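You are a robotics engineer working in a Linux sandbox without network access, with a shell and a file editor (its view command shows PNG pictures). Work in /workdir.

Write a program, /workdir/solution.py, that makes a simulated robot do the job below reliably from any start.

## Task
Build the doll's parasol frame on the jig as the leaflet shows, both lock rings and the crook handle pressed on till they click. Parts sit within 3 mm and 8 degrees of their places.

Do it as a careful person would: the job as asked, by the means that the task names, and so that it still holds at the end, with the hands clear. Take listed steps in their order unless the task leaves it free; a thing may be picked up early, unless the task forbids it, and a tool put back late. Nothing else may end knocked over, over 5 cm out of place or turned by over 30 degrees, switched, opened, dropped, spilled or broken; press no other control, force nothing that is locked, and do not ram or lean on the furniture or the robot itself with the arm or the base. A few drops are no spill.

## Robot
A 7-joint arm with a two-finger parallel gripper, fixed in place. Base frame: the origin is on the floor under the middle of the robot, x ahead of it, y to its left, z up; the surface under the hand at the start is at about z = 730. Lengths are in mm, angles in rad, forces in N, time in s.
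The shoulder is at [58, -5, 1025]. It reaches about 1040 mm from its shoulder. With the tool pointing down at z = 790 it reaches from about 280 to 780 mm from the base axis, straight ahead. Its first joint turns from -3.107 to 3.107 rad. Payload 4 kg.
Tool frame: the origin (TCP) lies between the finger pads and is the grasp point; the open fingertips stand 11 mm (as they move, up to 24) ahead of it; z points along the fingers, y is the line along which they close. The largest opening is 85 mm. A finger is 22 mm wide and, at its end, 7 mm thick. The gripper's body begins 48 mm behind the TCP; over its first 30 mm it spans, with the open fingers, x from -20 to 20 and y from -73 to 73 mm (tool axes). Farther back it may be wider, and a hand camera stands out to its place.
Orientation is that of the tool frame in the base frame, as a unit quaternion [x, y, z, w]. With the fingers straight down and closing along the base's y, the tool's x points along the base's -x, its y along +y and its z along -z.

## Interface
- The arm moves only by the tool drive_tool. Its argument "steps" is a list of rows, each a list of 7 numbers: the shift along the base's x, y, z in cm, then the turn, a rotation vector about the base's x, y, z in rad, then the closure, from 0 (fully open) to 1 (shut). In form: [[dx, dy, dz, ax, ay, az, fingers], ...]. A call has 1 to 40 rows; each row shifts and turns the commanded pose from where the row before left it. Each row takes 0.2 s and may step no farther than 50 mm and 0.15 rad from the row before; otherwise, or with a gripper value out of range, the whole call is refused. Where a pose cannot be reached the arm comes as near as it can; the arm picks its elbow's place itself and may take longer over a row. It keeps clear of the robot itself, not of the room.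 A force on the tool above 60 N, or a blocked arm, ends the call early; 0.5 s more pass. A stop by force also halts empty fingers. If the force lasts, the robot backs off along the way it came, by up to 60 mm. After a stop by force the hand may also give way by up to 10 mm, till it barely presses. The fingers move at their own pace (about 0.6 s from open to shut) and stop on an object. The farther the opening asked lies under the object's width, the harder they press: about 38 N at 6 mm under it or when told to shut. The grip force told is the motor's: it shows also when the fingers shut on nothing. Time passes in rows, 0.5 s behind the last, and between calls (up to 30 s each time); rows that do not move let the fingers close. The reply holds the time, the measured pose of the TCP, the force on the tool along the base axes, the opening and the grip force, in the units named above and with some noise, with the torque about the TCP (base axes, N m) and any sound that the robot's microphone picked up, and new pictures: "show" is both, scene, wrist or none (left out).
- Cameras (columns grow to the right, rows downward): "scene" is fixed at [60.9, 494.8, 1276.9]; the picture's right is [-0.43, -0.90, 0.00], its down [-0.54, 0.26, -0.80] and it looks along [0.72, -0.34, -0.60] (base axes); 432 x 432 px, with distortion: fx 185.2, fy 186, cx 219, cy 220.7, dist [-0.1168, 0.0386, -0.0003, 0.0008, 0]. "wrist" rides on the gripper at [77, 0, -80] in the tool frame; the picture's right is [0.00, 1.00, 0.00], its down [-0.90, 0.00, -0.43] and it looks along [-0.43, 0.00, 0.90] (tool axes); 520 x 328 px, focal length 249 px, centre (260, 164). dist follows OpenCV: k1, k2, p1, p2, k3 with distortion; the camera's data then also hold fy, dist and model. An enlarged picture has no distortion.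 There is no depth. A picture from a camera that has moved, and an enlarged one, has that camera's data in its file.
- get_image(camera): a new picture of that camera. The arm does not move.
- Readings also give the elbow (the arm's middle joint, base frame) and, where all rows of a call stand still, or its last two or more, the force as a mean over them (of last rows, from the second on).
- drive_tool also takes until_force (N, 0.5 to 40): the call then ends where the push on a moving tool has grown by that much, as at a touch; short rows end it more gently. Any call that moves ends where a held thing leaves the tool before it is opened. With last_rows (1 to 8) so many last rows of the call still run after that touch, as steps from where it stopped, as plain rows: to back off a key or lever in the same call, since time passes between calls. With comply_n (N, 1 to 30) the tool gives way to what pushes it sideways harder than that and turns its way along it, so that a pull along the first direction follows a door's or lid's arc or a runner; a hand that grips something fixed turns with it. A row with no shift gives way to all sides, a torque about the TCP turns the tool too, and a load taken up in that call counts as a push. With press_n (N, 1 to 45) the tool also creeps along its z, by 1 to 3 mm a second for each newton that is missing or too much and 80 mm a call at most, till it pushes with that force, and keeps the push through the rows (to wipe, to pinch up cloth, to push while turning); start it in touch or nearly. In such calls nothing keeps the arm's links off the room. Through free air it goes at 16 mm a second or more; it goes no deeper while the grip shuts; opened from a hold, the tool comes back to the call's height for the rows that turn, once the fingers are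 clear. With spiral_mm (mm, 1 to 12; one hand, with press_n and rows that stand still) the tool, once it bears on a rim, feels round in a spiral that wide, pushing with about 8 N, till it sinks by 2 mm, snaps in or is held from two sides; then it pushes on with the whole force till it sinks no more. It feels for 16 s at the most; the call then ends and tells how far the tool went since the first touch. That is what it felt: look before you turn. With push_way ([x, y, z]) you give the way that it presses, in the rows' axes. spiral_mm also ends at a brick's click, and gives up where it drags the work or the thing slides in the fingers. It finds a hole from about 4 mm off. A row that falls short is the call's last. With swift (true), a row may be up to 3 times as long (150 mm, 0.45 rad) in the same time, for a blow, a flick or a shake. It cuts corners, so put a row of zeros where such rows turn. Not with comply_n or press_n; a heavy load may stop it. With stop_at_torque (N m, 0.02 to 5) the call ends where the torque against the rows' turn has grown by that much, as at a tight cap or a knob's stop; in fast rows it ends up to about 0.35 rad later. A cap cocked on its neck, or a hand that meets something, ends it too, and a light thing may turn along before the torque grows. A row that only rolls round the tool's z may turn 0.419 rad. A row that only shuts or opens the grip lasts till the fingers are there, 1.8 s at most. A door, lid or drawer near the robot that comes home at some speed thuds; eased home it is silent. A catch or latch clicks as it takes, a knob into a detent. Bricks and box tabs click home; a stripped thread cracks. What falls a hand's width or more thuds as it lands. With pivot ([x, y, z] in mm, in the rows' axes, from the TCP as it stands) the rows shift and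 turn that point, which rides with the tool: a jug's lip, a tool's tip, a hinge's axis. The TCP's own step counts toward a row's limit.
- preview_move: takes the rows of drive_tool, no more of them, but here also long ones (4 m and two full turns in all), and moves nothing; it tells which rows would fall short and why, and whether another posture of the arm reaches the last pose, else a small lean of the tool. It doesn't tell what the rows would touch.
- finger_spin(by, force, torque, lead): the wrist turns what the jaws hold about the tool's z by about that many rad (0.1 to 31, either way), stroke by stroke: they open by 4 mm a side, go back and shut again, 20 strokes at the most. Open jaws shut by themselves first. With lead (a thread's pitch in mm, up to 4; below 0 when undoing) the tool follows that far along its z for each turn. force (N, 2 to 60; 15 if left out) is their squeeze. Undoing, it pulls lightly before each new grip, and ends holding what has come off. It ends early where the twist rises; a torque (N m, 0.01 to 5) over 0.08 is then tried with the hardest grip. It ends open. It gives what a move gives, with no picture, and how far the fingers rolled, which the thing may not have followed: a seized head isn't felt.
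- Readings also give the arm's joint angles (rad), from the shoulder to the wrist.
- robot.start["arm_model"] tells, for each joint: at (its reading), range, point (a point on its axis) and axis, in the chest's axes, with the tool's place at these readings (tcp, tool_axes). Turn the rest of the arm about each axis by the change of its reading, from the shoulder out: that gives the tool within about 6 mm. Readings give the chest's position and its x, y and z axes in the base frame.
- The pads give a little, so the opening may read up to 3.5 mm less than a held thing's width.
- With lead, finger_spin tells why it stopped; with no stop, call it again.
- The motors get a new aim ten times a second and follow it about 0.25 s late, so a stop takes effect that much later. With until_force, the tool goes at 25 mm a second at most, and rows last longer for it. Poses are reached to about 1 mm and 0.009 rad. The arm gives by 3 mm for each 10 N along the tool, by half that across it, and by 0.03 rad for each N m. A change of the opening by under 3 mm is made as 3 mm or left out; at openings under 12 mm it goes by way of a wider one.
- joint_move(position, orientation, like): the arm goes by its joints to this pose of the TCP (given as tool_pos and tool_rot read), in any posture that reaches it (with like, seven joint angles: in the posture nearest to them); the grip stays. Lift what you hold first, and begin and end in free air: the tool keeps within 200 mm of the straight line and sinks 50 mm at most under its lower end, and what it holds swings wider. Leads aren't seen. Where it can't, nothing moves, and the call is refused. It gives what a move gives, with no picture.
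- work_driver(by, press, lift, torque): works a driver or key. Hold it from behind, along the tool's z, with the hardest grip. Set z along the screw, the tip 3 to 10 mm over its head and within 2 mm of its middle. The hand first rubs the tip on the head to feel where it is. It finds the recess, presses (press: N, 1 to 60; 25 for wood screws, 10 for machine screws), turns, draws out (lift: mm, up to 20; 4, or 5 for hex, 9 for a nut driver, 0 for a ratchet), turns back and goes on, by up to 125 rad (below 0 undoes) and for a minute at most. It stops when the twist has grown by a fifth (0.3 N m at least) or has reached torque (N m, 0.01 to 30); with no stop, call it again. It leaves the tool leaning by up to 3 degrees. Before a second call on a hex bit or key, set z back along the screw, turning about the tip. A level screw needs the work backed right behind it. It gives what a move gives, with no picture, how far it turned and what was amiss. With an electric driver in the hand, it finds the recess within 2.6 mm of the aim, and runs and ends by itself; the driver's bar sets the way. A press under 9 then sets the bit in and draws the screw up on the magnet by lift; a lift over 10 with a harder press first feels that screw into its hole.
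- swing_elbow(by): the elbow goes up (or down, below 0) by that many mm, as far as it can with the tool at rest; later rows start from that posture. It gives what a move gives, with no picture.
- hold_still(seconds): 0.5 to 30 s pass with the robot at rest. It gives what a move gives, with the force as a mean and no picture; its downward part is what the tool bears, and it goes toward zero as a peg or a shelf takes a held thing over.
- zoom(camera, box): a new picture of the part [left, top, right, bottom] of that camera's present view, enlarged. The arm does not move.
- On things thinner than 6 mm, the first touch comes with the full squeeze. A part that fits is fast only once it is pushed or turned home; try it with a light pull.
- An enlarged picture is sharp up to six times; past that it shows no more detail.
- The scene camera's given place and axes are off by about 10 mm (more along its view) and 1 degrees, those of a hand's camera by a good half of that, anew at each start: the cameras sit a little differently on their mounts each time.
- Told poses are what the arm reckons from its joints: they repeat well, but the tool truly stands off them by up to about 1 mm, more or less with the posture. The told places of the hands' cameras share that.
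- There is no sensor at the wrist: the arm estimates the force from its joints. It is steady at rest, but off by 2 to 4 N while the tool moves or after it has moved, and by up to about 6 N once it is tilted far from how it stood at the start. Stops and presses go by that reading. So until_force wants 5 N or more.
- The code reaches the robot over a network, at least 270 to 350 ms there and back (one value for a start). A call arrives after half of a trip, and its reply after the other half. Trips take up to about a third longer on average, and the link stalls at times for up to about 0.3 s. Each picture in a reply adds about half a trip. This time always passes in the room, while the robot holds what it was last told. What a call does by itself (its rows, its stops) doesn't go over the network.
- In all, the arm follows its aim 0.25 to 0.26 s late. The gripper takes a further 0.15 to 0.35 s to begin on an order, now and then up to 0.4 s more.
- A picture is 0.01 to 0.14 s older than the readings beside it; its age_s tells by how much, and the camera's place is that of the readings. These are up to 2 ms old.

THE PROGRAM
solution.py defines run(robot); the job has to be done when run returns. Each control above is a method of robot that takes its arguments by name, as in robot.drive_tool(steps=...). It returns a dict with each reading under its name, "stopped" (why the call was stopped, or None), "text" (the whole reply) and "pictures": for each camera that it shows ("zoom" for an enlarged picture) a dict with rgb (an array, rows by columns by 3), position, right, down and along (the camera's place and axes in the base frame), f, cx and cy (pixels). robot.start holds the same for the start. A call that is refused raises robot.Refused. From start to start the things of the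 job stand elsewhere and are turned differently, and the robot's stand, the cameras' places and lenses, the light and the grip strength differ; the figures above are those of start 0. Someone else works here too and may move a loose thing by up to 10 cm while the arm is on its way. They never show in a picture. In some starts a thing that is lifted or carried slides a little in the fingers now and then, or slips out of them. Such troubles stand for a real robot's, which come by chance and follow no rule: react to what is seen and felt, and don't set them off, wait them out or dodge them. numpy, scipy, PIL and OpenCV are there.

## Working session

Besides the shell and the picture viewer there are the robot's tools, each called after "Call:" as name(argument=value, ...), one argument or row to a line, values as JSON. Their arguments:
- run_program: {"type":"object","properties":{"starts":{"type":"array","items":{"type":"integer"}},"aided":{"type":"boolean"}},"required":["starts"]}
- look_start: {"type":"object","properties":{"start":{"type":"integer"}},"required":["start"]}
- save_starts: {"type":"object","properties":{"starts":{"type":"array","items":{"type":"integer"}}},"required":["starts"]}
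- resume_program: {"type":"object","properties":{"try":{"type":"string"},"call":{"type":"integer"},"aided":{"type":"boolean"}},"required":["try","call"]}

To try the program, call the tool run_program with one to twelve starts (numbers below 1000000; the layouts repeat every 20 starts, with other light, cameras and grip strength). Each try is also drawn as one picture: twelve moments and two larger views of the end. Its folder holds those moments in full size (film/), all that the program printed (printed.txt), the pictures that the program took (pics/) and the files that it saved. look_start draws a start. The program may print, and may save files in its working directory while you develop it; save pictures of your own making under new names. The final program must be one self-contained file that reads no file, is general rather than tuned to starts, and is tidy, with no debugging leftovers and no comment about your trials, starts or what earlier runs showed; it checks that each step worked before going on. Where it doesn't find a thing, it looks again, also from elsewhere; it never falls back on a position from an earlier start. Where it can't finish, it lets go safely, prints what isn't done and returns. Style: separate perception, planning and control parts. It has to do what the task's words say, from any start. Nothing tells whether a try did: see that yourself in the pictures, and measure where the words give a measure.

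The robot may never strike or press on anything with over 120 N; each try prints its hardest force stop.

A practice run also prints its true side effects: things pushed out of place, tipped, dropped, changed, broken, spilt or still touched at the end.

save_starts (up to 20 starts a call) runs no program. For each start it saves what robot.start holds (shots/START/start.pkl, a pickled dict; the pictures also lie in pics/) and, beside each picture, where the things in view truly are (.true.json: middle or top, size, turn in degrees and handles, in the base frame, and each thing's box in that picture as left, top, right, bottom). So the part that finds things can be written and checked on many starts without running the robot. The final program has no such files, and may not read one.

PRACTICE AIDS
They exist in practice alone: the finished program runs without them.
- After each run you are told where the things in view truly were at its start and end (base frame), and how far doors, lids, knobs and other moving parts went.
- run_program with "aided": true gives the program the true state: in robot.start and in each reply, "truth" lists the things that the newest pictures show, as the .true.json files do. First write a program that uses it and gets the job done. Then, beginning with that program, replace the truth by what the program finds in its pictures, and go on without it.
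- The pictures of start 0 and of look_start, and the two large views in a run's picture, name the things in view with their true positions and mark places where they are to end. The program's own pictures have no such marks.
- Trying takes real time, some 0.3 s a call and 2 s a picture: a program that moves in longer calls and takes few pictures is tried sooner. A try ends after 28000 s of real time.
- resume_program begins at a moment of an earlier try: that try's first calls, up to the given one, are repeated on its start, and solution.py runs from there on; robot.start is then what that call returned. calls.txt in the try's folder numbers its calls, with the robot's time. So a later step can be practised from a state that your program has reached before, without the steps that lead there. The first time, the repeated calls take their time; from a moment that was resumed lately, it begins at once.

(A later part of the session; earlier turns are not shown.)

```bash
cd /workdir && cat src/00_geometry.py src/10_models.py
```

```text
"""Builds the doll's parasol frame on its jig.

The file has five parts: geometry, models of the things, perception, planning and control;
the job at its end puts them together. Lengths are in mm, angles in rad, forces in N.
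Poses are 4 x 4 matrices in the base frame unless their name says otherwise.
"""
import contextlib
import functools
import itertools
from dataclasses import dataclass, field, replace

import cv2
import numpy as np
from scipy.ndimage import map_coordinates
from scipy.spatial import ConvexHull
from scipy.spatial.transform import Rotation

# ======================================================================================
# Geometry
# ======================================================================================

DEG = np.pi / 180
SIXTH = np.pi / 3
UP = np.array([0.0, 0.0, 1.0])


def shift(x=0.0, y=0.0, z=0.0):
    pose = np.eye(4)
    pose[:3, 3] = x, y, z
    return pose


def turn(vector):
    pose = np.eye(4)
    pose[:3, :3] = cv2.Rodrigues(np.asarray(vector, float))[0]
    return pose


def turn_x(angle):
    return turn([angle, 0, 0])


def turn_y(angle):
    return turn([0, angle, 0])


def turn_z(angle):
    return turn([0, 0, angle])


def inverse(pose):
    result = np.eye(4)
    result[:3, :3] = pose[:3, :3].T
    result[:3, 3] = -pose[:3, :3].T @ pose[:3, 3]
    return result


def apply(pose, points):
    return np.asarray(points, float) @ pose[:3, :3].T + pose[:3, 3]


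def rotation_vector(matrix):
    return Rotation.from_matrix(matrix[:3, :3]).as_rotvec()


def nudged(pose, twist):
    """The pose moved along and turned about its own axes."""
    return pose @ shift(*twist[:3]) @ turn(twist[3:])


def twist_between(start, end):
    step = inverse(start) @ end
    return np.r_[step[:3, 3], rotation_vector(step)]


def gap(first, second):
    """Distance and angle between two poses."""
    twist = twist_between(first, second)
    return norm(twist[:3]), norm(twist[3:])


def raised(pose, height):
    return shift(z=height) @ pose


def norm(vectors):
    return np.linalg.norm(vectors, axis=-1)


def unit(vectors):
    return vectors / np.maximum(norm(vectors), 1e-9)[..., None]


def wrap(angle, period=2 * np.pi):
    return (angle + period / 2) % period - period / 2


def bearing(vector):
    return np.arctan2(vector[1], vector[0])


def heading(angle):
    return np.array([np.cos(angle), np.sin(angle), 0.0])


def yaw_of(pose):
    return bearing(pose[:3, 0])


def tilt_of(pose):
    return np.arccos(np.clip(pose[2, 2], -1, 1))


def level_pose(place, yaw):
    return shift(*place) @ turn_z(yaw)


def swing(start, end):
    """The shortest turn that takes one direction to another."""
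    axis = np.cross(start, end)
    if norm(axis) < 1e-9:
        axis = 1e-12 * np.cross(start, [0.6, 0.64, 0.48])
    return turn(axis / norm(axis) * np.arctan2(norm(axis), start @ end))


def circle(radius, z=0.0, count=48, phase=0.0):
    angles = phase + np.arange(count) * 2 * np.pi / count
    return np.c_[radius * np.cos(angles), radius * np.sin(angles), np.full(count, z)]


def rounded(corners, radius, steps=4):
    """A convex counter-clockwise outline with its corners rounded."""
    corners, outline = np.asarray(corners, float), []
    for before, corner, after in zip(np.roll(corners, 1, 0), corners, np.roll(corners, -1, 0)):
        first = bearing(corner - before) - np.pi / 2
        sweep = wrap(bearing(after - corner) - np.pi / 2 - first)
        centre = corner - heading(first + sweep / 2)[:2] * radius / np.cos(sweep / 2)
        outline += [centre + radius * heading(first + sweep * k / steps)[:2] for k in range(steps + 1)]
    return np.array(outline)


def rectangle(half_x, half_y):
    return np.array([[half_x, -half_y], [half_x, half_y], [-half_x, half_y], [-half_x, -half_y]], float)


def zero_line(grid, values):
    """The segments along which a value, given at the points of a grid, is zero."""
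    both = np.dstack([grid, values + 1e-9])
    starts = np.stack([both[:-1, :-1], both[:-1, 1:], both[1:, 1:], both[1:, :-1]], 2).reshape(-1, 4, 4)
    ends = np.roll(starts, -1, 1)
    crossed = starts[..., 3] * ends[..., 3] < 0
    starts, ends = starts[crossed], ends[crossed]
    return (starts + (ends - starts) * starts[:, 3:] / (starts[:, 3:] - ends[:, 3:]))[:, :3].reshape(-1, 2, 3)


class Shape:
    """A rigid thing: its sharp edges, its round sides and the convex solids that fill it."""

    def __init__(self):
        self.edges = np.zeros((0, 2, 3))
        self.barrels = np.zeros((0, 8))
        self.bends = []
        self.solids = []
        self._packed = None

    def loop(self, points):
        self.edges = np.concatenate([self.edges, np.stack([points, np.roll(points, -1, 0)], 1)])
        return self

    def solid(self, points, edges=True):
        """Adds the convex hull of the points."""
        points = np.asarray(points, float)
        hull = ConvexHull(points)
        _, distinct = np.unique(np.round(hull.equations, 3) + 0.0, axis=0, return_index=True)
        self.solids.append((hull.equations[distinct], points[hull.vertices]))
        if edges:
            pairs = {tuple(sorted(np.delete(face, k)))
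                     for face, plane, neighbours in zip(hull.simplices, hull.equations, hull.neighbors)
                     for k, other in enumerate(neighbours) if plane[:3] @ hull.equations[other, :3] < 0.93}
            self.edges = np.concatenate([self.edges, points[np.array(sorted(pairs))]])
        return self

    def prism(self, outline, bottom, top, edges=True):
        return self.solid([[x, y, z] for z in (bottom, top) for x, y in np.asarray(outline)[:, :2]], edges)

    def box(self, xs, ys, zs, edges=True):
        return self.solid(list(itertools.product(xs, ys, zs)), edges)

    def barrel(self, start, end, radius, end_radius=None):
        """Adds a round side, whose outline depends on where it is seen from."""
        row = np.r_[start, end, radius, radius if end_radius is None else end_radius]
        self.barrels = np.vstack([self.barrels, row])
        return self

    def bend(self, sections, radius):
        """Adds a bent tube through the origins of these poses, along their z axes."""
        rings = np.array([apply(pose, circle(radius, 0, 24)[np.arange(25) % 24]) for pose in sections])
        self.bends.append((rings, np.array(sections)[:, None, :3, 3]))
        for start, end in zip(sections[::2], sections[2::2]):
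            self.solid(np.vstack([apply(pose, circle(radius - 0.2, 0, 8)) for pose in (start, end)]), False)
        return self

    def turned(self, profile, bore=()):
        """Adds a body of revolution about z; profile and bore list (radius, z) from below."""
        for radius, z in (*profile, *bore):
            self.loop(circle(radius, z))
        for (r0, z0), (r1, z1) in zip(profile, profile[1:]):
            if z1 - z0 > 2:
                self.barrel([0, 0, z0], [0, 0, z1], r0, r1)
        if not bore:
            return self.solid(np.vstack([circle(r, z, 12) for r, z in profile]), False)
        for k in range(8):
            ring = [circle(r, z, 16)[[2 * k, 2 * k + 1, (2 * k + 2) % 16]] for r, z in profile]
            ring += [circle(r / np.cos(np.pi / 8), z, 8)[[k, (k + 1) % 8]] for r, z in bore]
            self.solid(np.vstack(ring), False)
        return self

    def add(self, other, pose):
        self.edges = np.concatenate([self.edges, apply(pose, other.edges)])
        ends = [apply(pose, other.barrels[:, k:k + 3]) for k in (0, 3)]
        self.barrels = np.vstack([self.barrels, np.c_[ends[0], ends[1], other.barrels[:, 6:]]])
        self.bends += [(apply(pose, rings), apply(pose, spine)) for rings, spine in other.bends]
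        self.solids += [(planes @ inverse(pose), apply(pose, corners)) for planes, corners in other.solids]
        return self

    def outline(self, eye):
        """All edges, with the sides of the barrels and the bends as they are seen from the eye."""
        start, end, radii = self.barrels[:, :3], self.barrels[:, 3:6], self.barrels[:, 6:]
        axis = unit(end - start)
        towards = eye - start
        towards = towards - axis * np.sum(towards * axis, 1, keepdims=True)
        cosine = np.minimum(radii[:, 0] / np.maximum(norm(towards), 1e-6), 1)[:, None]
        front, side = unit(towards) * cosine, np.cross(axis, unit(towards)) * np.sqrt(1 - cosine ** 2)
        sides = [np.stack([start + out * radii[:, :1], end + out * radii[:, 1:]], 1)
                 for out in (front + side, front - side)]
        contours = [zero_line(rings, np.sum((rings - spine) * (eye - rings), 2)) for rings, spine in self.bends]
        return np.concatenate([self.edges, *sides, *contours])

    @property
    def corners(self):
        return np.vstack([corners for _, corners in self.solids])

    @property
    def spheres(self):
        """Middles and radii of spheres round the solids."""
        if self._packed is None:
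            middles = np.array([(c.min(0) + c.max(0)) / 2 for _, c in self.solids])
            self._packed = middles, np.array([norm(c - m).max() for (_, c), m in zip(self.solids, middles)])
        return self._packed

    def hides(self, points, eye, margin=-0.12):
        """Which of the points this shape, grown by the margin, hides from the eye."""
        hidden = np.zeros(len(points), bool)
        if not self.solids or not len(points):
            return hidden
        rays = eye - points
        middles, radii = self.spheres
        offsets = middles[:, None] - points
        along = np.clip(np.sum(offsets * rays, 2) / np.sum(rays * rays, 1), 0, 1)
        near = norm(offsets - along[..., None] * rays) < radii[:, None] + max(margin, 0)
        for k in np.flatnonzero(near.any(1)):
            which = np.flatnonzero(near[k] & ~hidden)
            planes = self.solids[k][0]
            height = points[which] @ planes[:, :3].T + planes[:, 3] - margin
            rate = rays[which] @ planes[:, :3].T
            crossing = -height / np.where(np.abs(rate) < 1e-9, 1e-9, rate)
            enter = np.where(rate <= -1e-9, crossing, 0).max(1, initial=0)
            leave = np.where(rate > -1e-9, crossing, 1).min(1, initial=1)
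            hidden[which] = enter < leave
        return hidden

    def clearance(self, points, limit):
        """For each point, a lower bound of its distance from the shape, up to the limit."""
        result = np.full(len(points), float(limit))
        middles, radii = self.spheres
        near = norm(middles[:, None] - points) < radii[:, None] + limit
        for k in np.flatnonzero(near.any(1)):
            planes, which = self.solids[k][0], np.flatnonzero(near[k])
            result[which] = np.minimum(result[which], (points[which] @ planes[:, :3].T + planes[:, 3]).max(1))
        return result


# ======================================================================================
# Models of the things and of the hand
# ======================================================================================

TABLE_Z = 730.0
SLAB_TOP = 12.0
LANES = (-85, -51, -17, 17, 51, 85)
STICK_TOP = 200.0
PIN_RADIUS = 16.1
MAX_OPENING = 85.0


def jig_shape():
    """Origin under the stick on the table, x towards a fork."""
    jig = Shape().prism(rounded(circle(165, 0, 6)[:, :2], 20), 0, 16)
    jig.turned([(49.9, 16), (49.9, 26), (47.9, 28)]).turned([(9.5, 28), (9.5, 34)])
    jig.solid(np.vstack([circle(r, z, 6, SIXTH / 2) for r, z in ((5.2, 34), (5.2, 168), (4.2, 170))]))
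    jig.turned([(3.03, 170), (3.03, 198.85), (1.9, STICK_TOP)])
    fork = Shape().box((128, 140), (-11, 11), (16, 40))
    for side in (1, -1):
        fork.solid([(x, side * y, z) for x in (128, 140) for y, z in ((3.1, 40), (11, 40), (11, 49), (5.7, 49))])
    for k in range(6):
        jig.add(fork, turn_z(k * SIXTH))
    return jig


def hub_shape(top):
    """The notch or the runner: origin in the middle of the underside, x along a slot."""
    mirror = turn_z(SIXTH) @ np.diag([1, -1, 1, 1.0])
    ridge = heading(SIXTH / 2)

    def both_sides(points):
        return np.vstack([points, apply(mirror, points)])

    def at(radius, z):
        return radius * ridge + [0, 0, z]

    sector = Shape().solid(both_sides([(x, 3.17, z) for x in (9.2, 25.03) for z in (0, 9)]
                                      + [at(25.45, 0), at(25.45, 9)]), False)
    lip = Shape().solid([(x, 3.17, z) for x in (19.2, 25.03) for z in (9, 12)] + [(20.15, 4.36, 14.5), (24.7, 4.36, 14.5)]
                        + [at(22.17, 9), at(22.17, 12), at(23.27, 14.5), at(25.45, 9), at(25.45, 14.5)], False)
    lines = [[(10, 3.17, 0), (25.03, 3.17, 0), at(25.45, 0), at(25.45, 14.5), (24.7, 4.36, 14.5), (20.15, 4.36, 14.5),
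              at(23.27, 14.5)],
             [(25.03, 3.17, 0), (25.03, 3.17, 12), (24.7, 4.36, 14.5)],
             [(10, 3.17, 9), (19.2, 3.17, 9), at(22.17, 9)],
             [(19.2, 3.17, 9), (19.2, 3.17, 12), (25.03, 3.17, 12)],
             [(19.2, 3.17, 12), (20.15, 4.36, 14.5)]]
    lip.edges = np.array([pair for line in lines for pair in zip(line, line[1:])], float)
    sector.add(lip, np.eye(4)).add(lip, mirror)
    hub = Shape().turned([(10.5, 0), (10.5, top - 1), (9.5, top)])
    hub.loop(circle(5.48, top, 6, SIXTH / 2)).loop(circle(5.48, 0, 6, SIXTH / 2))
    for k in range(6):
        hub.add(sector, turn_z(k * SIXTH))
    return hub


def tube_shape(radius, height, bevel, bore, lead_in):
    """A ring that is the same either way up: origin in the middle of the underside."""
    return Shape().turned([(radius - bevel, 0), (radius, bevel), (radius, height - bevel), (radius - bevel, height)],
                          [(bore + lead_in, 0), (bore, lead_in), (bore, height - lead_in), (bore + lead_in, height)])


def cup_shape():
    """Origin in the middle of the open underside."""
    cup = Shape().turned([(14.6, 0), (15, 0.4), (15, 9.3), (15, 11.75), (14.05, 13)], [(12.45, 0), (12.45, 10)])
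    return cup.loop(circle(3.35, 13)).loop(circle(3.85, 10)).solid(np.vstack([circle(13.9, z, 12) for z in (10, 13)]), False)


def crook_shape():
    """Origin in the middle of the socket's mouth, the hook towards x."""
    sections = [shift(18, 0, 41) @ turn_y(angle) @ shift(-18) for angle in np.linspace(0, 3.45, 25)]
    crook = Shape().turned([(6.5, 0), (6.5, 16.6), (6.5, 41.1)]).bend(sections, 6.4)
    return crook.loop(apply(sections[-1], circle(6.4)))


def rod_shape(near, far, half_width, half_height, bevel):
    """A rib's or stretcher's bar and cross pin: origin in the pin, x along the bar."""
    profile = [(x, side * z) for side in (1, -1) for x, z in (
        (near, half_height - bevel), (near + bevel, half_height), (far - bevel, half_height), (far, half_height - bevel))]
    rod = Shape().solid([(x, y, z) for x, z in profile for y in (-half_width, half_width)])
    return rod.add(Shape().turned([(1.5, -6.2), (1.5, 6.2)]), turn_x(np.pi / 2))


def rib_shape():
    rib = rod_shape(-4, 148.7, 2.5, 3.85, 2.4)
    for side in (1, -1):
        section = ((2.5, -3), (3.85, -3), (5.87, 12.1), (4.55, 12.1), (2.5, 3.85))
        rib.solid([(x, side * y, z) for x in (63.85, 80) for y, z in section])
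    return rib


def slab_shape(half_x, half_y):
    return Shape().prism(rounded(rectangle(half_x, half_y), 8, 3), 0, SLAB_TOP)


def board_shape():
    """Origin under the middle, y from the hubs' pegs to the crook's socket."""
    board = slab_shape(85, 145)
    board.add(Shape().turned([(13.2, 12), (13.2, 26)], [(7.1, 12), (7.1, 26)]), shift(30, 105))
    board.add(Shape().turned([(21, 12), (21, 15)], [(15.8, 12), (15.8, 15)]), shift(42, 35))
    for x in (-42, 42):
        board.add(Shape().turned([(4, 12), (4, 21), (3, 22)]), shift(x, -105))
        board.add(Shape().turned([(14, 12), (14, 18)]).turned([(9.5, 18), (9.5, 23)]), shift(x, -35))
    board.add(Shape().turned([(4.5, 12), (4.5, 22)]), shift(-42, 35))
    return board.add(Shape().turned([(7, 12), (7, 16)]).turned([(2.5, 16), (2.5, 22)]), shift(-42, 105))


def rack_shape():
    """Origin under the middle, x along the rods from pin to tip."""
    rack = slab_shape(150, 107.5)
    for x in (-112, -68, -10, 105.3):
        rack.box((x - 4, x + 4), (-100, 100), (12, 22))
        for lane, side in itertools.product(LANES, (1, -1)):
            rack.box((x - 4, x + 4), (lane + side * 3.6, lane + side * 7.4), (22, 26))
    return rack


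def leaflet_shape():
    """Origin in the middle of the sheet's lower edge, x towards its back."""
    sheet = np.array([[0, -210, 0], [145, -210, 265], [145, 210, 265], [0, 210, 0]], float)
    return Shape().loop(sheet).solid(np.vstack([sheet, [[193, -210, 0], [193, 210, 0]]]), False)


def fingertip(opening):
    """How far the fingertips stand ahead of the TCP."""
    return np.sqrt(57.15 ** 2 - (opening / 2 - 5.3) ** 2) - 32.45


@functools.cache
def pads_shape(opening):
    pads, tip, half = Shape(), fingertip(opening), opening / 2
    for side in (1, -1):
        pads.box((-11, 11), (side * half, side * (half + 6.6)), (tip - 37.5, tip))
        pads.box((-8, 8), (side * (half + 6), side * (half + 13.5)), (tip - 40, tip - 6), False)
    return pads


@functools.cache
def links_shape(opening):
    """The fingers behind their pads, the gripper's body and the wrist, in the tool frame."""
    hand, tip, half = Shape(), fingertip(opening), opening / 2
    for side in (1, -1):
        links = ((half, tip - 36), (half + 17, tip - 36), (half + 31, tip - 50), (62 + 0.13 * opening, -62 - 0.33 * opening),
                 (30, -100), (5, -80))
        hand.solid([(x, side * y, z) for x in (-19.5, 19.5) for y, z in links], False)
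    hand.box((-20, 20), (-25, 25), (-100, -48), False).box((-55, -30), (-18, 18), (-119, -81), False)
    return hand.solid(np.vstack([circle(r, z, 10) for r, z in ((39, -99), (39, -230), (50, -280), (50, -350))]), False)


@functools.cache
def bulk_shape(opening):
    """All of the hand but the pads, with its cameras."""
    hand = Shape().add(links_shape(opening), np.eye(4)).box((35, 82), (-46, 46), (-165, -130), False)
    bracket = ((84, -80), (99, -99), (80, -113), (60, -92), (37, -124), (37, -112))
    return hand.solid([(x, y, z) for y in (-16, 16) for x, z in bracket], False)


def tool_axes(side, lean=0.0):
    """The tool pointing down with its camera towards the bearing `side`, and leaning over to it."""
    return turn_z(side) @ turn_x(np.pi) @ turn_y(-lean)


@dataclass(eq=False)
class Body:
    """A shape at a pose. In a fit it may stray from that pose by `slack`, along and about its axes."""
    shape: Shape
    pose: np.ndarray
    slack: tuple = (0,) * 6
    in_hand: bool = False
    score: float = 0.0
    evidence: float = 0.0


@dataclass(eq=False)
class Grip:
    """The tool's pose in a part's frame. A part that is gripped askew may settle into another grip.
    Within `sink` of this pose the fingertips may touch what the part lies on; they are sent so much deeper."""
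    pose: np.ndarray
    width: float
    cost: float
    play: float = 12.0
    settled: "Grip" = None
    sink: float = 0.0

    @property
    def opening(self):
        return max(self.width + self.play, 12.5)

    def moved(self, before=np.eye(4), after=np.eye(4), cost=0.0):
        return replace(self, pose=before @ self.pose @ after, cost=self.cost + cost,
                       settled=self.settled and self.settled.moved(before, after))


def pinch(width, lean, x, z, cost, play=12.0):
    """The grip, closing along y, that has the pads' lowest corners at x and z."""
    pose = shift(x, 0, z) @ tool_axes(0, lean) @ shift(-11 if lean >= 0 else 11, 0, -fingertip(width))
    return Grip(pose, width, cost, play)


def round_grips(width, floor, top, cost=0.0):
    """Grips across a round side that reaches from floor to top; leaning ones let the stick pass the hand."""
    grips = []
    central = ((0, 11), (15, 6), (25, 2), (32, 1), (38, 1), (44, 1), (45, 3), (45, 8))
    for lean, x in (*central, (0, 18), (0, 4), (10, 15), (22, 14)):
        covered = top - floor - x * np.tan(lean * DEG)
        if covered > 3:
            grips.append(pinch(width, lean * DEG, x, floor, cost + 6 / covered + (lean / 40) ** 2 + 3 * ((lean, x) not in central)))
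    return grips


def side_grips(width, z, leans, cost):
    """Grips across a round side at z that keep the pads off a floor on which that side lies."""
    grips = []
    for lean in np.array(leans) * DEG:
        depth = min((width / 2 - 0.9 - 11 * abs(np.cos(lean))) / np.sin(lean), 6)
        grips.append(Grip(shift(z=z) @ tool_axes(0, lean) @ shift(z=depth - fingertip(width)), width, cost))
    return with_reversed(grips, 0.3)


def with_flipped(grips, height):
    """Adds the grips that take the part from its other end."""
    return grips + [grip.moved(shift(z=height) @ turn_x(np.pi), cost=1) for grip in grips]


def with_reversed(grips, cost):
    """Adds the same grips with the camera on the other side."""
    return grips + [grip.moved(after=turn_z(np.pi), cost=cost) for grip in grips]


def crook_grips():
    """Grips over the hook, and across the shaft from any side."""
    over = [pinch(13, lean * DEG, x, 33, abs(lean) / 30) for lean, x in ((0, 15), (15, 9), (-15, -7), (30, 3), (-30, -3))]
    over += [over[0].moved(shift(18, 0, 41) @ turn_y(angle * DEG) @ shift(-18, 0, -41), cost=4) for angle in (-90, -45, 45, 90)]
    slanting = [pinch(13, lean * DEG, 22 * np.cos(lean * DEG) - 5.6, 2, 2) for lean in (45, 52)]
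    across = with_reversed(slanting, 0.3) + side_grips(13, 13, (70, 90, 110), 4)
    return with_reversed(over, -0.3) + [grip.moved(turn_z(spin)) for grip in across for spin in np.arange(0, 360, 15) * DEG]


# Colours are ranges of brightness, hue (degrees, from yellow towards red) and chroma; see View.tint.
TABLE_TOP = ((-0.5, 0.25), (-53, -32), (0.12, 0.19))
WOOD = ((-1.0, 0.3), (28, 38), (0.33, 0.48))
BAMBOO = ((-0.9, 0.5), (15, 23), (0.32, 0.6))
BLUE = ((-0.8, 0.0), (-143, -127), (0.2, 0.35))
WHITE = ((0.2, 0.8), (-180, 180), (0, 0.07))
BLACK = ((-2.5, -0.7), (-180, 180), (0, 0.12))
GREEN = ((-1.7, -0.4), (-64, -44), (0.35, 0.85))
GOLD = ((-1.2, 0.5), (5, 18), (0.7, 1.8))
RED = ((-1.3, 0.0), (68, 96), (0.6, 1.4))
BROWN = ((-1.4, -0.45), (39, 60), (0.3, 0.7))


@dataclass(eq=False)
class Kind:
    """A kind of part. It looks the same after each of so many turns (0: after any), and perhaps flipped over.
    A view of it agrees with its model by `agreement` at least; see judge."""
    name: str
    shape: Shape
    colour: tuple
    grips: list
    turns: int = 1
    flip_height: float = None
    agreement: float = 0.68

    def twins(self):
        """The poses in which the part looks the same."""
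        count = self.turns or 24
        flips = [np.eye(4)] + ([] if self.flip_height is None else [shift(z=self.flip_height) @ turn_x(np.pi)])
        return [flip @ turn_z(2 * np.pi * k / count) for flip in flips for k in range(count)]

    def middle(self):
        return (self.shape.corners.min(0) + self.shape.corners.max(0)) / 2

    def radius(self):
        return norm(self.shape.corners - self.middle).max()

    def paint(self):
        """The part's colours, each with points that show it and with its weight."""
        return [(self.colour, np.array([corners.mean(0) for _, corners in self.shape.solids]), 1.0)]

    @property
    def marks(self):
        """The points to look at."""
        return self.middle[None]

    def grips_at(self, pose):
        return self.grips

    def resting(self, pose):
        """The part turned as in the pose, with its middle over the origin and its lowest point at z = 0."""
        pose = shift(*-apply(pose, self.middle)) @ pose
        return raised(pose, -apply(pose, self.shape.corners)[:, 2].min())

    def lies(self):
        """The distinct ways in which the part may lie or lean."""
        ups, symmetries = [], np.array(self.twins)[:, :3, :3]
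        for tilt, spin in itertools.product(np.arange(0, 181, 15) * DEG, np.arange(0, 360, 15) * DEG):
            up = np.sin(tilt) * heading(spin) + np.cos(tilt) * UP
            if all((symmetries @ up @ other).max() < np.cos(9 * DEG) for other in ups):
                ups.append(up)
        return [pose for pose in (self.resting(swing(up, UP)) for up in ups) if apply(pose, self.middle)[2] < 35]


@dataclass(eq=False)
class Rod(Kind):
    """A rib or a stretcher: its bar's tip and section, where it is best gripped, at which leans, and its brass."""
    tip: float = 0.0
    section: tuple = ()
    holds: tuple = ()
    leans: tuple = ()
    brass: tuple = ()

    def paint(self):
        return [(self.colour, np.linspace([2, 0, 0], [self.tip - 2, 0, 0], 24), 0.7), (GOLD, np.array(self.brass), 0.3)]

    @property
    def marks(self):
        return np.array([[0, 0, 0], [self.tip, 0, 0]])

    def grips_at(self, pose):
        """Grips across the faces that are nearest to upright, with the pads flat on them or nearer to upright."""
        roll, grips = np.arctan2(-pose[2, 1], pose[2, 2]), []
        for quarter in range(4):
            askew = wrap(roll - quarter * np.pi / 2)
            shares = (0,) if abs(askew) < 3 * DEG else (0, 1) if abs(askew) < 14 * DEG else (0, 0.5, 1)
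            for share, x, lean, under in itertools.product(shares, self.holds, self.leans, (4, 0, -1)):
                if abs(askew) < 55 * DEG:
                    grips.append(self._grip(quarter, share * askew, x, lean * DEG, under))
        return with_reversed(grips, 1.5)

    def _grip(self, quarter, askew, x, lean, under):
        across, upright = self.section[::-1] if quarter % 2 else self.section
        cosine, sine = np.cos(askew), abs(np.sin(askew))
        cost = min(abs(x - self.holds[0]) / 20, 1.2) + 1.5 * max(1 - under, 0) + 5 * sine + (quarter % 2) * abs(lean) / 0.3
        flat = pinch(across, lean, x + np.copysign(11, lean), -(upright * cosine + across * sine) / 2 - under, cost,
                     7.0 if quarter % 2 else 12.0).moved(turn_x(quarter * np.pi / 2))
        return Grip(turn_x(askew) @ flat.pose, across * cosine + upright * sine, cost, flat.play, flat if askew else None,
                    1.5 * (under <= 0))


PIN_ENDS = ((0, 4.6, 0), (0, -4.6, 0))
LYING = (60, 75, 90)
HUB_RIM_GRIPS = with_flipped(round_grips(50.1, 1.5, 12, 0.8) + side_grips(50.1, 7, LYING, 4), 14.5)
NOTCH = Kind("notch", hub_shape(24), BLACK, round_grips(21, 15.5, 23) + HUB_RIM_GRIPS, 6)
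RUNNER = Kind("runner", hub_shape(44), GREEN, round_grips(21, 22, 43) + side_grips(21, 33, LYING, 4) + HUB_RIM_GRIPS, 6)
RING = Kind("lock ring", tube_shape(25, 8, 1, 10.75, 1.4), WHITE, round_grips(50, 1.2, 7) + side_grips(50, 4, LYING, 4), 0, 8)
SLEEVE = Kind("sleeve", tube_shape(8.8, 22, 0.5, 5.35, 1.15), GOLD, round_grips(17.6, 4, 21.5) + side_grips(17.6, 13, LYING, 4), 0, 22)
CUP = Kind("tip cup", cup_shape(), GOLD,
           with_flipped(round_grips(30, 1.5, 12.5) + side_grips(30, 6.5, LYING, 4), 13) + round_grips(30, 4, 12.5), 0)
COLLAR = Kind("collar", tube_shape(8.95, 11, 2.2, 3.3, 1.05), RED, round_grips(17.8, 1.2, 8.8) + side_grips(17.8, 5.5, LYING, 4), 0, 11, 0.6)
CROOK = Kind("crook handle", crook_shape(), BROWN, crook_grips(), agreement=0.6)
RIB = Rod("rib", rib_shape(), BAMBOO, [], 1, None, 0.72, 148.7, (5, 7.7), (50, 44, 22, 100, 120, 141), (8, 4, 0, -12, -22, -32, -42),
          (*PIN_ENDS, *((x, y, 8.5) for x in (68, 76) for y in (-4.6, 4.6))))
STRETCHER = Rod("stretcher", rod_shape(-3, 86.2, 1.95, 2.9, 1.8), RED, [], 1, 0, 0.72, 86.2, (3.9, 5.8), (47, 43, 39, 20, 62, 79),
                (-20, -25, -15, -32, 0, 12), PIN_ENDS)


@dataclass(eq=False)
class Part(Body):
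    kind: Kind = None
    stray: bool = False

    @property
    def middle(self):
        return apply(self.pose, self.kind.middle)


@dataclass(eq=False)
class Fixture:
    """A thing that stands on the table: the level and the outline of its coloured patch, how many times that
    outline repeats in a turn, and the parts that the fixture holds at first."""
    name: str
    shape: Shape
    colour: tuple
    level: float
    patch: np.ndarray
    turns: int
    holds: list = field(default_factory=list)


JIG = Fixture("jig", jig_shape(), BLUE, 16, circle(165, 0, 6), 6)
LEAFLET = Fixture("leaflet", leaflet_shape(), WHITE, 0, np.c_[rectangle(15, 210) + [15, 0], np.zeros(4)], 1)
BOARD = Fixture("board", board_shape(), WOOD, SLAB_TOP, np.c_[rectangle(85, 145), np.zeros(4)], 2,
                [(RING, shift(-42, -35, 18)), (RING, shift(42, -35, 18)), (SLEEVE, shift(-42, 35, 12)),
                 (COLLAR, shift(-42, 105, 16)), (CROOK, shift(29.8, 105, 12.4) @ turn_y(3.7 * DEG))])
RACK = Fixture("rack", rack_shape(), WOOD, SLAB_TOP, np.c_[rectangle(150, 107.5), np.zeros(4)], 2,
               [(kind, shift(x, lane, z)) for kind, x, z in ((RIB, -25, 25.85), (STRETCHER, -132, 24.9)) for lane in LANES])
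FIXTURES = (JIG, BOARD, RACK, LEAFLET)
```

```bash
cd /workdir && cat src/20_fitting.py
```

```text
# ======================================================================================
# Perception: pictures and the fitting of shapes to them
# ======================================================================================

NOMINAL_MOUNT = shift(77, 0, -80) @ turn_y(-25.45 * DEG) @ turn_z(np.pi / 2)
TABLE_CAST = 0.11
PIXEL_MIDDLE = 0.5
FINGER_MARGIN = 1.0
SAMPLES_PER_VIEW = 60
CHANCE_SCORE = 0.25


class Lens:
    """The hand's camera: its told place on the tool, how it truly stands off that, and the table's tone in it."""

    def __init__(self):
        self.told_places = []
        self.pose = np.eye(4)
        self.table_tone = None

    @property
    def told(self):
        return nudged(NOMINAL_MOUNT, np.median(self.told_places, 0))

    def note(self, tool, picture):
        self.told_places.append(twist_between(tool @ NOMINAL_MOUNT, told_camera(picture)))

    def balance(self, views):
        """Takes the green table top in these views as the measure of all colours."""
        tones = np.vstack([view.logs[::3, ::3].reshape(-1, 3) for view in views])
        green = (tones[:, 0] > 4) & (tones[:, 1:].max(1) < 0.02) & (np.abs(tones[:, 1:].sum(1) + 2 * TABLE_CAST) < 0.14)
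        self.table_tone = np.median(tones[green] if green.any() else tones, 0)


def told_camera(picture):
    pose = shift(*picture["position"])
    pose[:3, :3] = Rotation.from_matrix(np.c_[picture["right"], picture["down"], picture["along"]]).as_matrix()
    return pose


class View:
    """A picture of the hand's camera, without distortion."""

    def __init__(self, picture, lens, opening):
        self.focal, self.centre = picture["f"], np.array([picture["cx"], picture["cy"]], float)
        self.matrix = np.vstack([np.c_[self.focal * np.eye(2), self.centre - PIXEL_MIDDLE], UP])
        self.rgb = np.ascontiguousarray(picture["rgb"])
        if picture.get("dist") is not None and np.any(picture["dist"]):
            bent = self.matrix @ np.diag([1, picture.get("fy", self.focal) / self.focal, 1])
            self.rgb = cv2.undistort(self.rgb, bent, np.asarray(picture["dist"], float), None, self.matrix)
        self.size = np.array(self.rgb.shape[1::-1])
        self.lens, self.tool = lens, told_camera(picture) @ inverse(lens.told)
        self.mount = lens.told
        self.fingers = [Body(shape(round(opening)), np.eye(4), in_hand=True) for shape in (pads_shape, links_shape)]
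        self.tone = cv2.GaussianBlur(np.sqrt(self.rgb.astype(np.float32) + 6), (0, 0), 0.8)
        self.noise = 0.02 + float(np.median(norm(np.diff(self.tone[::4], axis=1))))
        self._likeness = {}

    @property
    def camera(self):
        return self.tool @ self.mount @ self.lens.pose

    @property
    def eye(self):
        return self.camera[:3, 3]

    @property
    def logs(self):
        """Logarithms of each pixel's brightness, and of its red and its blue over its green."""
        red, green, blue = np.log(cv2.GaussianBlur(self.rgb.astype(np.float32), (0, 0), 0.6) + 4).transpose(2, 0, 1)
        return np.dstack([(red + green + blue) / 3, red - green, blue - green])

    def tint(self):
        """Each pixel's brightness against the table top, and its hue and chroma with the light's cast taken out."""
        brightness, red, blue = (self.logs - self.lens.table_tone).transpose(2, 0, 1)
        return brightness, np.arctan2(red - TABLE_CAST, TABLE_CAST - blue), np.hypot(red - TABLE_CAST, TABLE_CAST - blue)

    def likeness(self, colour):
        """How well each pixel has the colour, from 0 to 1. Where the red is burnt out, warm colours look yellower and paler."""
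        if colour not in self._likeness:
            (brightness, hue, chroma), (shades, hues, chromas) = self.tint, colour
            burnt = self.rgb[..., 0] > 248
            offs = (np.maximum(shades[0] - brightness, brightness - shades[1]) / 0.15,
                    (np.abs(wrap(hue - np.mean(hues) * DEG + 0.25 * burnt)) - np.ptp(hues) * DEG / 2 - 0.25 * burnt)
                    * chroma / (0.008 + 0.015 * chroma),
                    np.maximum(chromas[0] - chroma * (1 + 0.5 * burnt), chroma - chromas[1]) / (0.02 + 0.05 * chroma))
            self._likeness[colour] = np.exp(-0.5 * sum(np.maximum(off, 0) ** 2 for off in offs)).astype(np.float32)
        return self._likeness[colour]

    def uncovered(self, bodies=()):
        """The pixels that look well down, past the fingers and the given bodies."""
        grid = np.dstack(np.meshgrid(*(np.linspace(0, size, 12) for size in self.size)))
        mask = (cv2.resize(self.rays(grid)[..., 2], tuple(self.size)) < -0.3).astype(np.uint8)
        for body in [*bodies, *self.fingers]:
            pose = self.pose_of(body)
            for _, corners in body.shape.solids:
                corners = apply(pose, corners)
                corners = corners[apply(inverse(self.camera), corners)[:, 2] > 5]
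                if len(corners):
                    outline = cv2.convexHull(np.round(np.clip(self.project(corners), -4000, 4000)).astype(np.int32))
                    cv2.fillConvexPoly(mask, outline, 0)
                    cv2.polylines(mask, [outline], True, 0, 1 + round(2.5 * min(self.scale_at(corners[0]), 6)))
        return mask.astype(np.float32)

    def pose_of(self, body):
        return self.tool @ body.pose if body.in_hand else body.pose

    def project(self, points):
        local = apply(inverse(self.camera), points)
        return self.centre + self.focal * local[..., :2] / np.maximum(local[..., 2:], 1.0) - PIXEL_MIDDLE

    def rays(self, pixels):
        flat = (np.asarray(pixels, float) + PIXEL_MIDDLE - self.centre) / self.focal
        return unit(np.concatenate([flat, np.ones_like(flat[..., :1])], -1) @ self.camera[:3, :3].T)

    def scale_at(self, point):
        """Pixels for each mm at that point."""
        return self.focal / max(apply(inverse(self.camera), point)[2], 20.0)

    def frames(self, pixels, border=2):
        return np.all((pixels >= border) & (pixels <= self.size - 1 - border), -1)

    def hidden(self, points, bodies, margin=0.4):
        """Which points the fingers or the given bodies, grown by the margin, hide."""
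        hidden = np.zeros(len(points), bool)
        for body in [*bodies, *self.fingers]:
            back = inverse(self.pose_of(body))
            grown = max(margin, FINGER_MARGIN) if body in self.fingers else margin
            hidden |= body.shape.hides(apply(back, points), apply(back, self.eye), grown)
        return hidden

    def edge_samples(self, body, others=(), spacing=5.0, border=2):
        """Points on the body's visible edges (own frame), their pixels and the edges' normals there."""
        pose = self.pose_of(body)
        eye = apply(inverse(pose), self.eye)
        edges = body.shape.outline(eye)
        lengths = norm(np.diff(self.project(apply(pose, edges)), axis=1)[:, 0])
        ends = np.cumsum(np.minimum(lengths, 1500))
        marks = np.arange(spacing / 2, ends[-1], spacing)
        which = np.searchsorted(ends, marks)
        part = 1 - (ends[which] - marks) / np.minimum(lengths[which], 1500)
        along = edges[which, 1] - edges[which, 0]
        points = edges[which, 0] + part[:, None] * along
        pixels = self.project(apply(pose, points))
        keep = np.flatnonzero(self.frames(pixels, border))
        keep = keep[~body.shape.hides(points[keep], eye)]
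        keep = keep[~self.hidden(apply(pose, points[keep]), [other for other in others if other is not body], -0.12)]
        tangents = unit(self.project(apply(pose, points[keep] + 0.01 * unit(along[keep]))) - pixels[keep])
        return points[keep], pixels[keep], tangents[:, ::-1] * [1, -1]

    def steps(self, pixels, normals, reach):
        """The brightness or colour steps along each normal: their offsets and their strengths (0 to 1)."""
        offsets = np.arange(-reach - 2, reach + 3, dtype=np.float32)
        profile = 0
        for aside in (-1.5, 0, 1.5):
            start = pixels + aside * normals[:, ::-1] * [1, -1]
            grid = (start[:, None] + offsets[None, :, None] * normals[:, None]).astype(np.float32)
            profile = profile + cv2.remap(self.tone, grid, None, cv2.INTER_LINEAR, borderMode=cv2.BORDER_REPLICATE)
        slope = norm(profile[:, 2:] - profile[:, :-2]) / 6
        before, middle, after = slope[:, :-2], slope[:, 1:-1], slope[:, 2:]
        peak = (middle >= before) & (middle > after)
        where = offsets[2:-2] + 0.5 * (before - after) / np.minimum(before - 2 * middle + after, -1e-6) * peak
        strength = peak * middle ** 2 / (middle ** 2 + (3 * self.noise) ** 2) * (middle > 1.2 * self.noise)
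        best = np.argsort(-middle * peak, 1)[:, :6]
        return np.take_along_axis(where, best, 1), np.take_along_axis(strength, best, 1)


def pixel_rates(view, body, points, normals):
    """How far the samples move along their normals as the body and as the camera is nudged."""
    to_camera = inverse(view.camera) @ view.pose_of(body)
    local = apply(to_camera, points)
    across = np.c_[normals, -np.sum(normals * local[:, :2], 1) / local[:, 2]] * view.focal / local[:, 2:]
    own = across @ to_camera[:3, :3]
    return np.c_[own, np.cross(points, own)], -np.c_[across, np.cross(local, across)]


def fit(views, bodies, others=(), reach=8.0, lens_slack=None, wobble=0.0, finest=1.0):
    """Moves the bodies until their edges lie on those in the pictures, and scores each from 0 to 1.

    reach is how far off (pixels) they may be at first. With lens_slack the camera's place on the hand is
    fitted too; with wobble (mm) so is each picture's place, which may be about that far from the told one.
    """
    lens = views[0].lens
    movers = [*bodies, *([lens] if lens_slack is not None else [])]
    slack = np.concatenate([body.slack for body in bodies] + [lens_slack] * (lens_slack is not None)
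                           + [np.r_[[wobble] * 3, [wobble / 600] * 3]] * len(views))
    free = slack > 0
    origins, told = [mover.pose for mover in movers], [view.tool @ view.mount for view in views]
    total = np.zeros(len(slack))
    rounds = max(int(np.ceil(np.log2(max(reach / finest, 1)))), 1)
    for width in [*np.geomspace(reach / 1.5, finest, rounds + 1), finest]:
        rates, places, strengths, shares, owners = [], [], [], [], []
        for v, view in enumerate(views):
            for b, body in enumerate(bodies):
                points, pixels, normals = view.edge_samples(body, [*others, *bodies], 4.0 + width)
                if not len(points):
                    continue
                rate = np.zeros((len(points), len(slack)))
                rate[:, 6 * b:6 * b + 6], by_camera = pixel_rates(view, body, points, normals)
                if lens_slack is not None:
                    rate[:, 6 * len(bodies):6 * len(movers)] = by_camera
                if not body.in_hand:
                    rate[:, 6 * (len(movers) + v):6 * (len(movers) + v + 1)] = by_camera
                where, strength = view.steps(pixels, normals, int(2.5 * width) + 1)
                rates.append(rate[:, free] * slack[free])
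                places.append(where)
                strengths.append(strength)
                shares.append(np.full(len(points), min(1.0, SAMPLES_PER_VIEW / len(points))))
                owners.append(np.full(len(points), b))
        if not rates:
            for body in bodies:
                body.score = body.evidence = 0.0
            break
        rates, places, strengths, shares, owners = map(np.concatenate, (rates, places, strengths, shares, owners))
        step, so_far = np.zeros(free.sum()), total[free] / slack[free]
        for _ in range(8):
            likeness = strengths * np.exp(-0.5 * ((places - (rates @ step)[:, None]) / width) ** 2)
            support = likeness.sum(1)
            aim = (likeness * places).sum(1) / np.maximum(support, 1e-9)
            weight = shares * support / (support + 0.25) / (0.6 * width) ** 2
            normal = rates.T @ (rates * weight[:, None]) + np.eye(len(step))
            step = np.linalg.solve(normal, rates.T @ (weight * aim) - so_far)
        total[free] += step * slack[free]
        for k, (mover, origin) in enumerate(zip(movers, origins)):
            mover.pose = nudged(origin, total[6 * k:6 * k + 6])
        if wobble:
            for k, (view, place) in enumerate(zip(views, told), len(movers)):
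                view.tool = nudged(place @ lens.pose, total[6 * k:6 * k + 6]) @ inverse(view.mount @ lens.pose)
        for b, body in enumerate(bodies):
            mine = owners == b
            body.score = float(likeness[mine].max(1).sum() / (mine.sum() + 5))
            body.evidence = (body.score - CHANCE_SCORE) * np.sqrt(mine.sum())


def best_fit(views, body, poses, others, reach):
    """Fits the body from each of the poses, and leaves it at the one with the most evidence."""
    others = [other for other in others if other is not body]
    trials = [Body(body.shape, pose, body.slack, body.in_hand) for pose in poses]
    for trial in trials:
        fit(views, [trial], others, reach)
    best = max(trials, key=lambda trial: trial.evidence)
    body.pose, body.score, body.evidence = best.pose, best.score, best.evidence
    return trials
```

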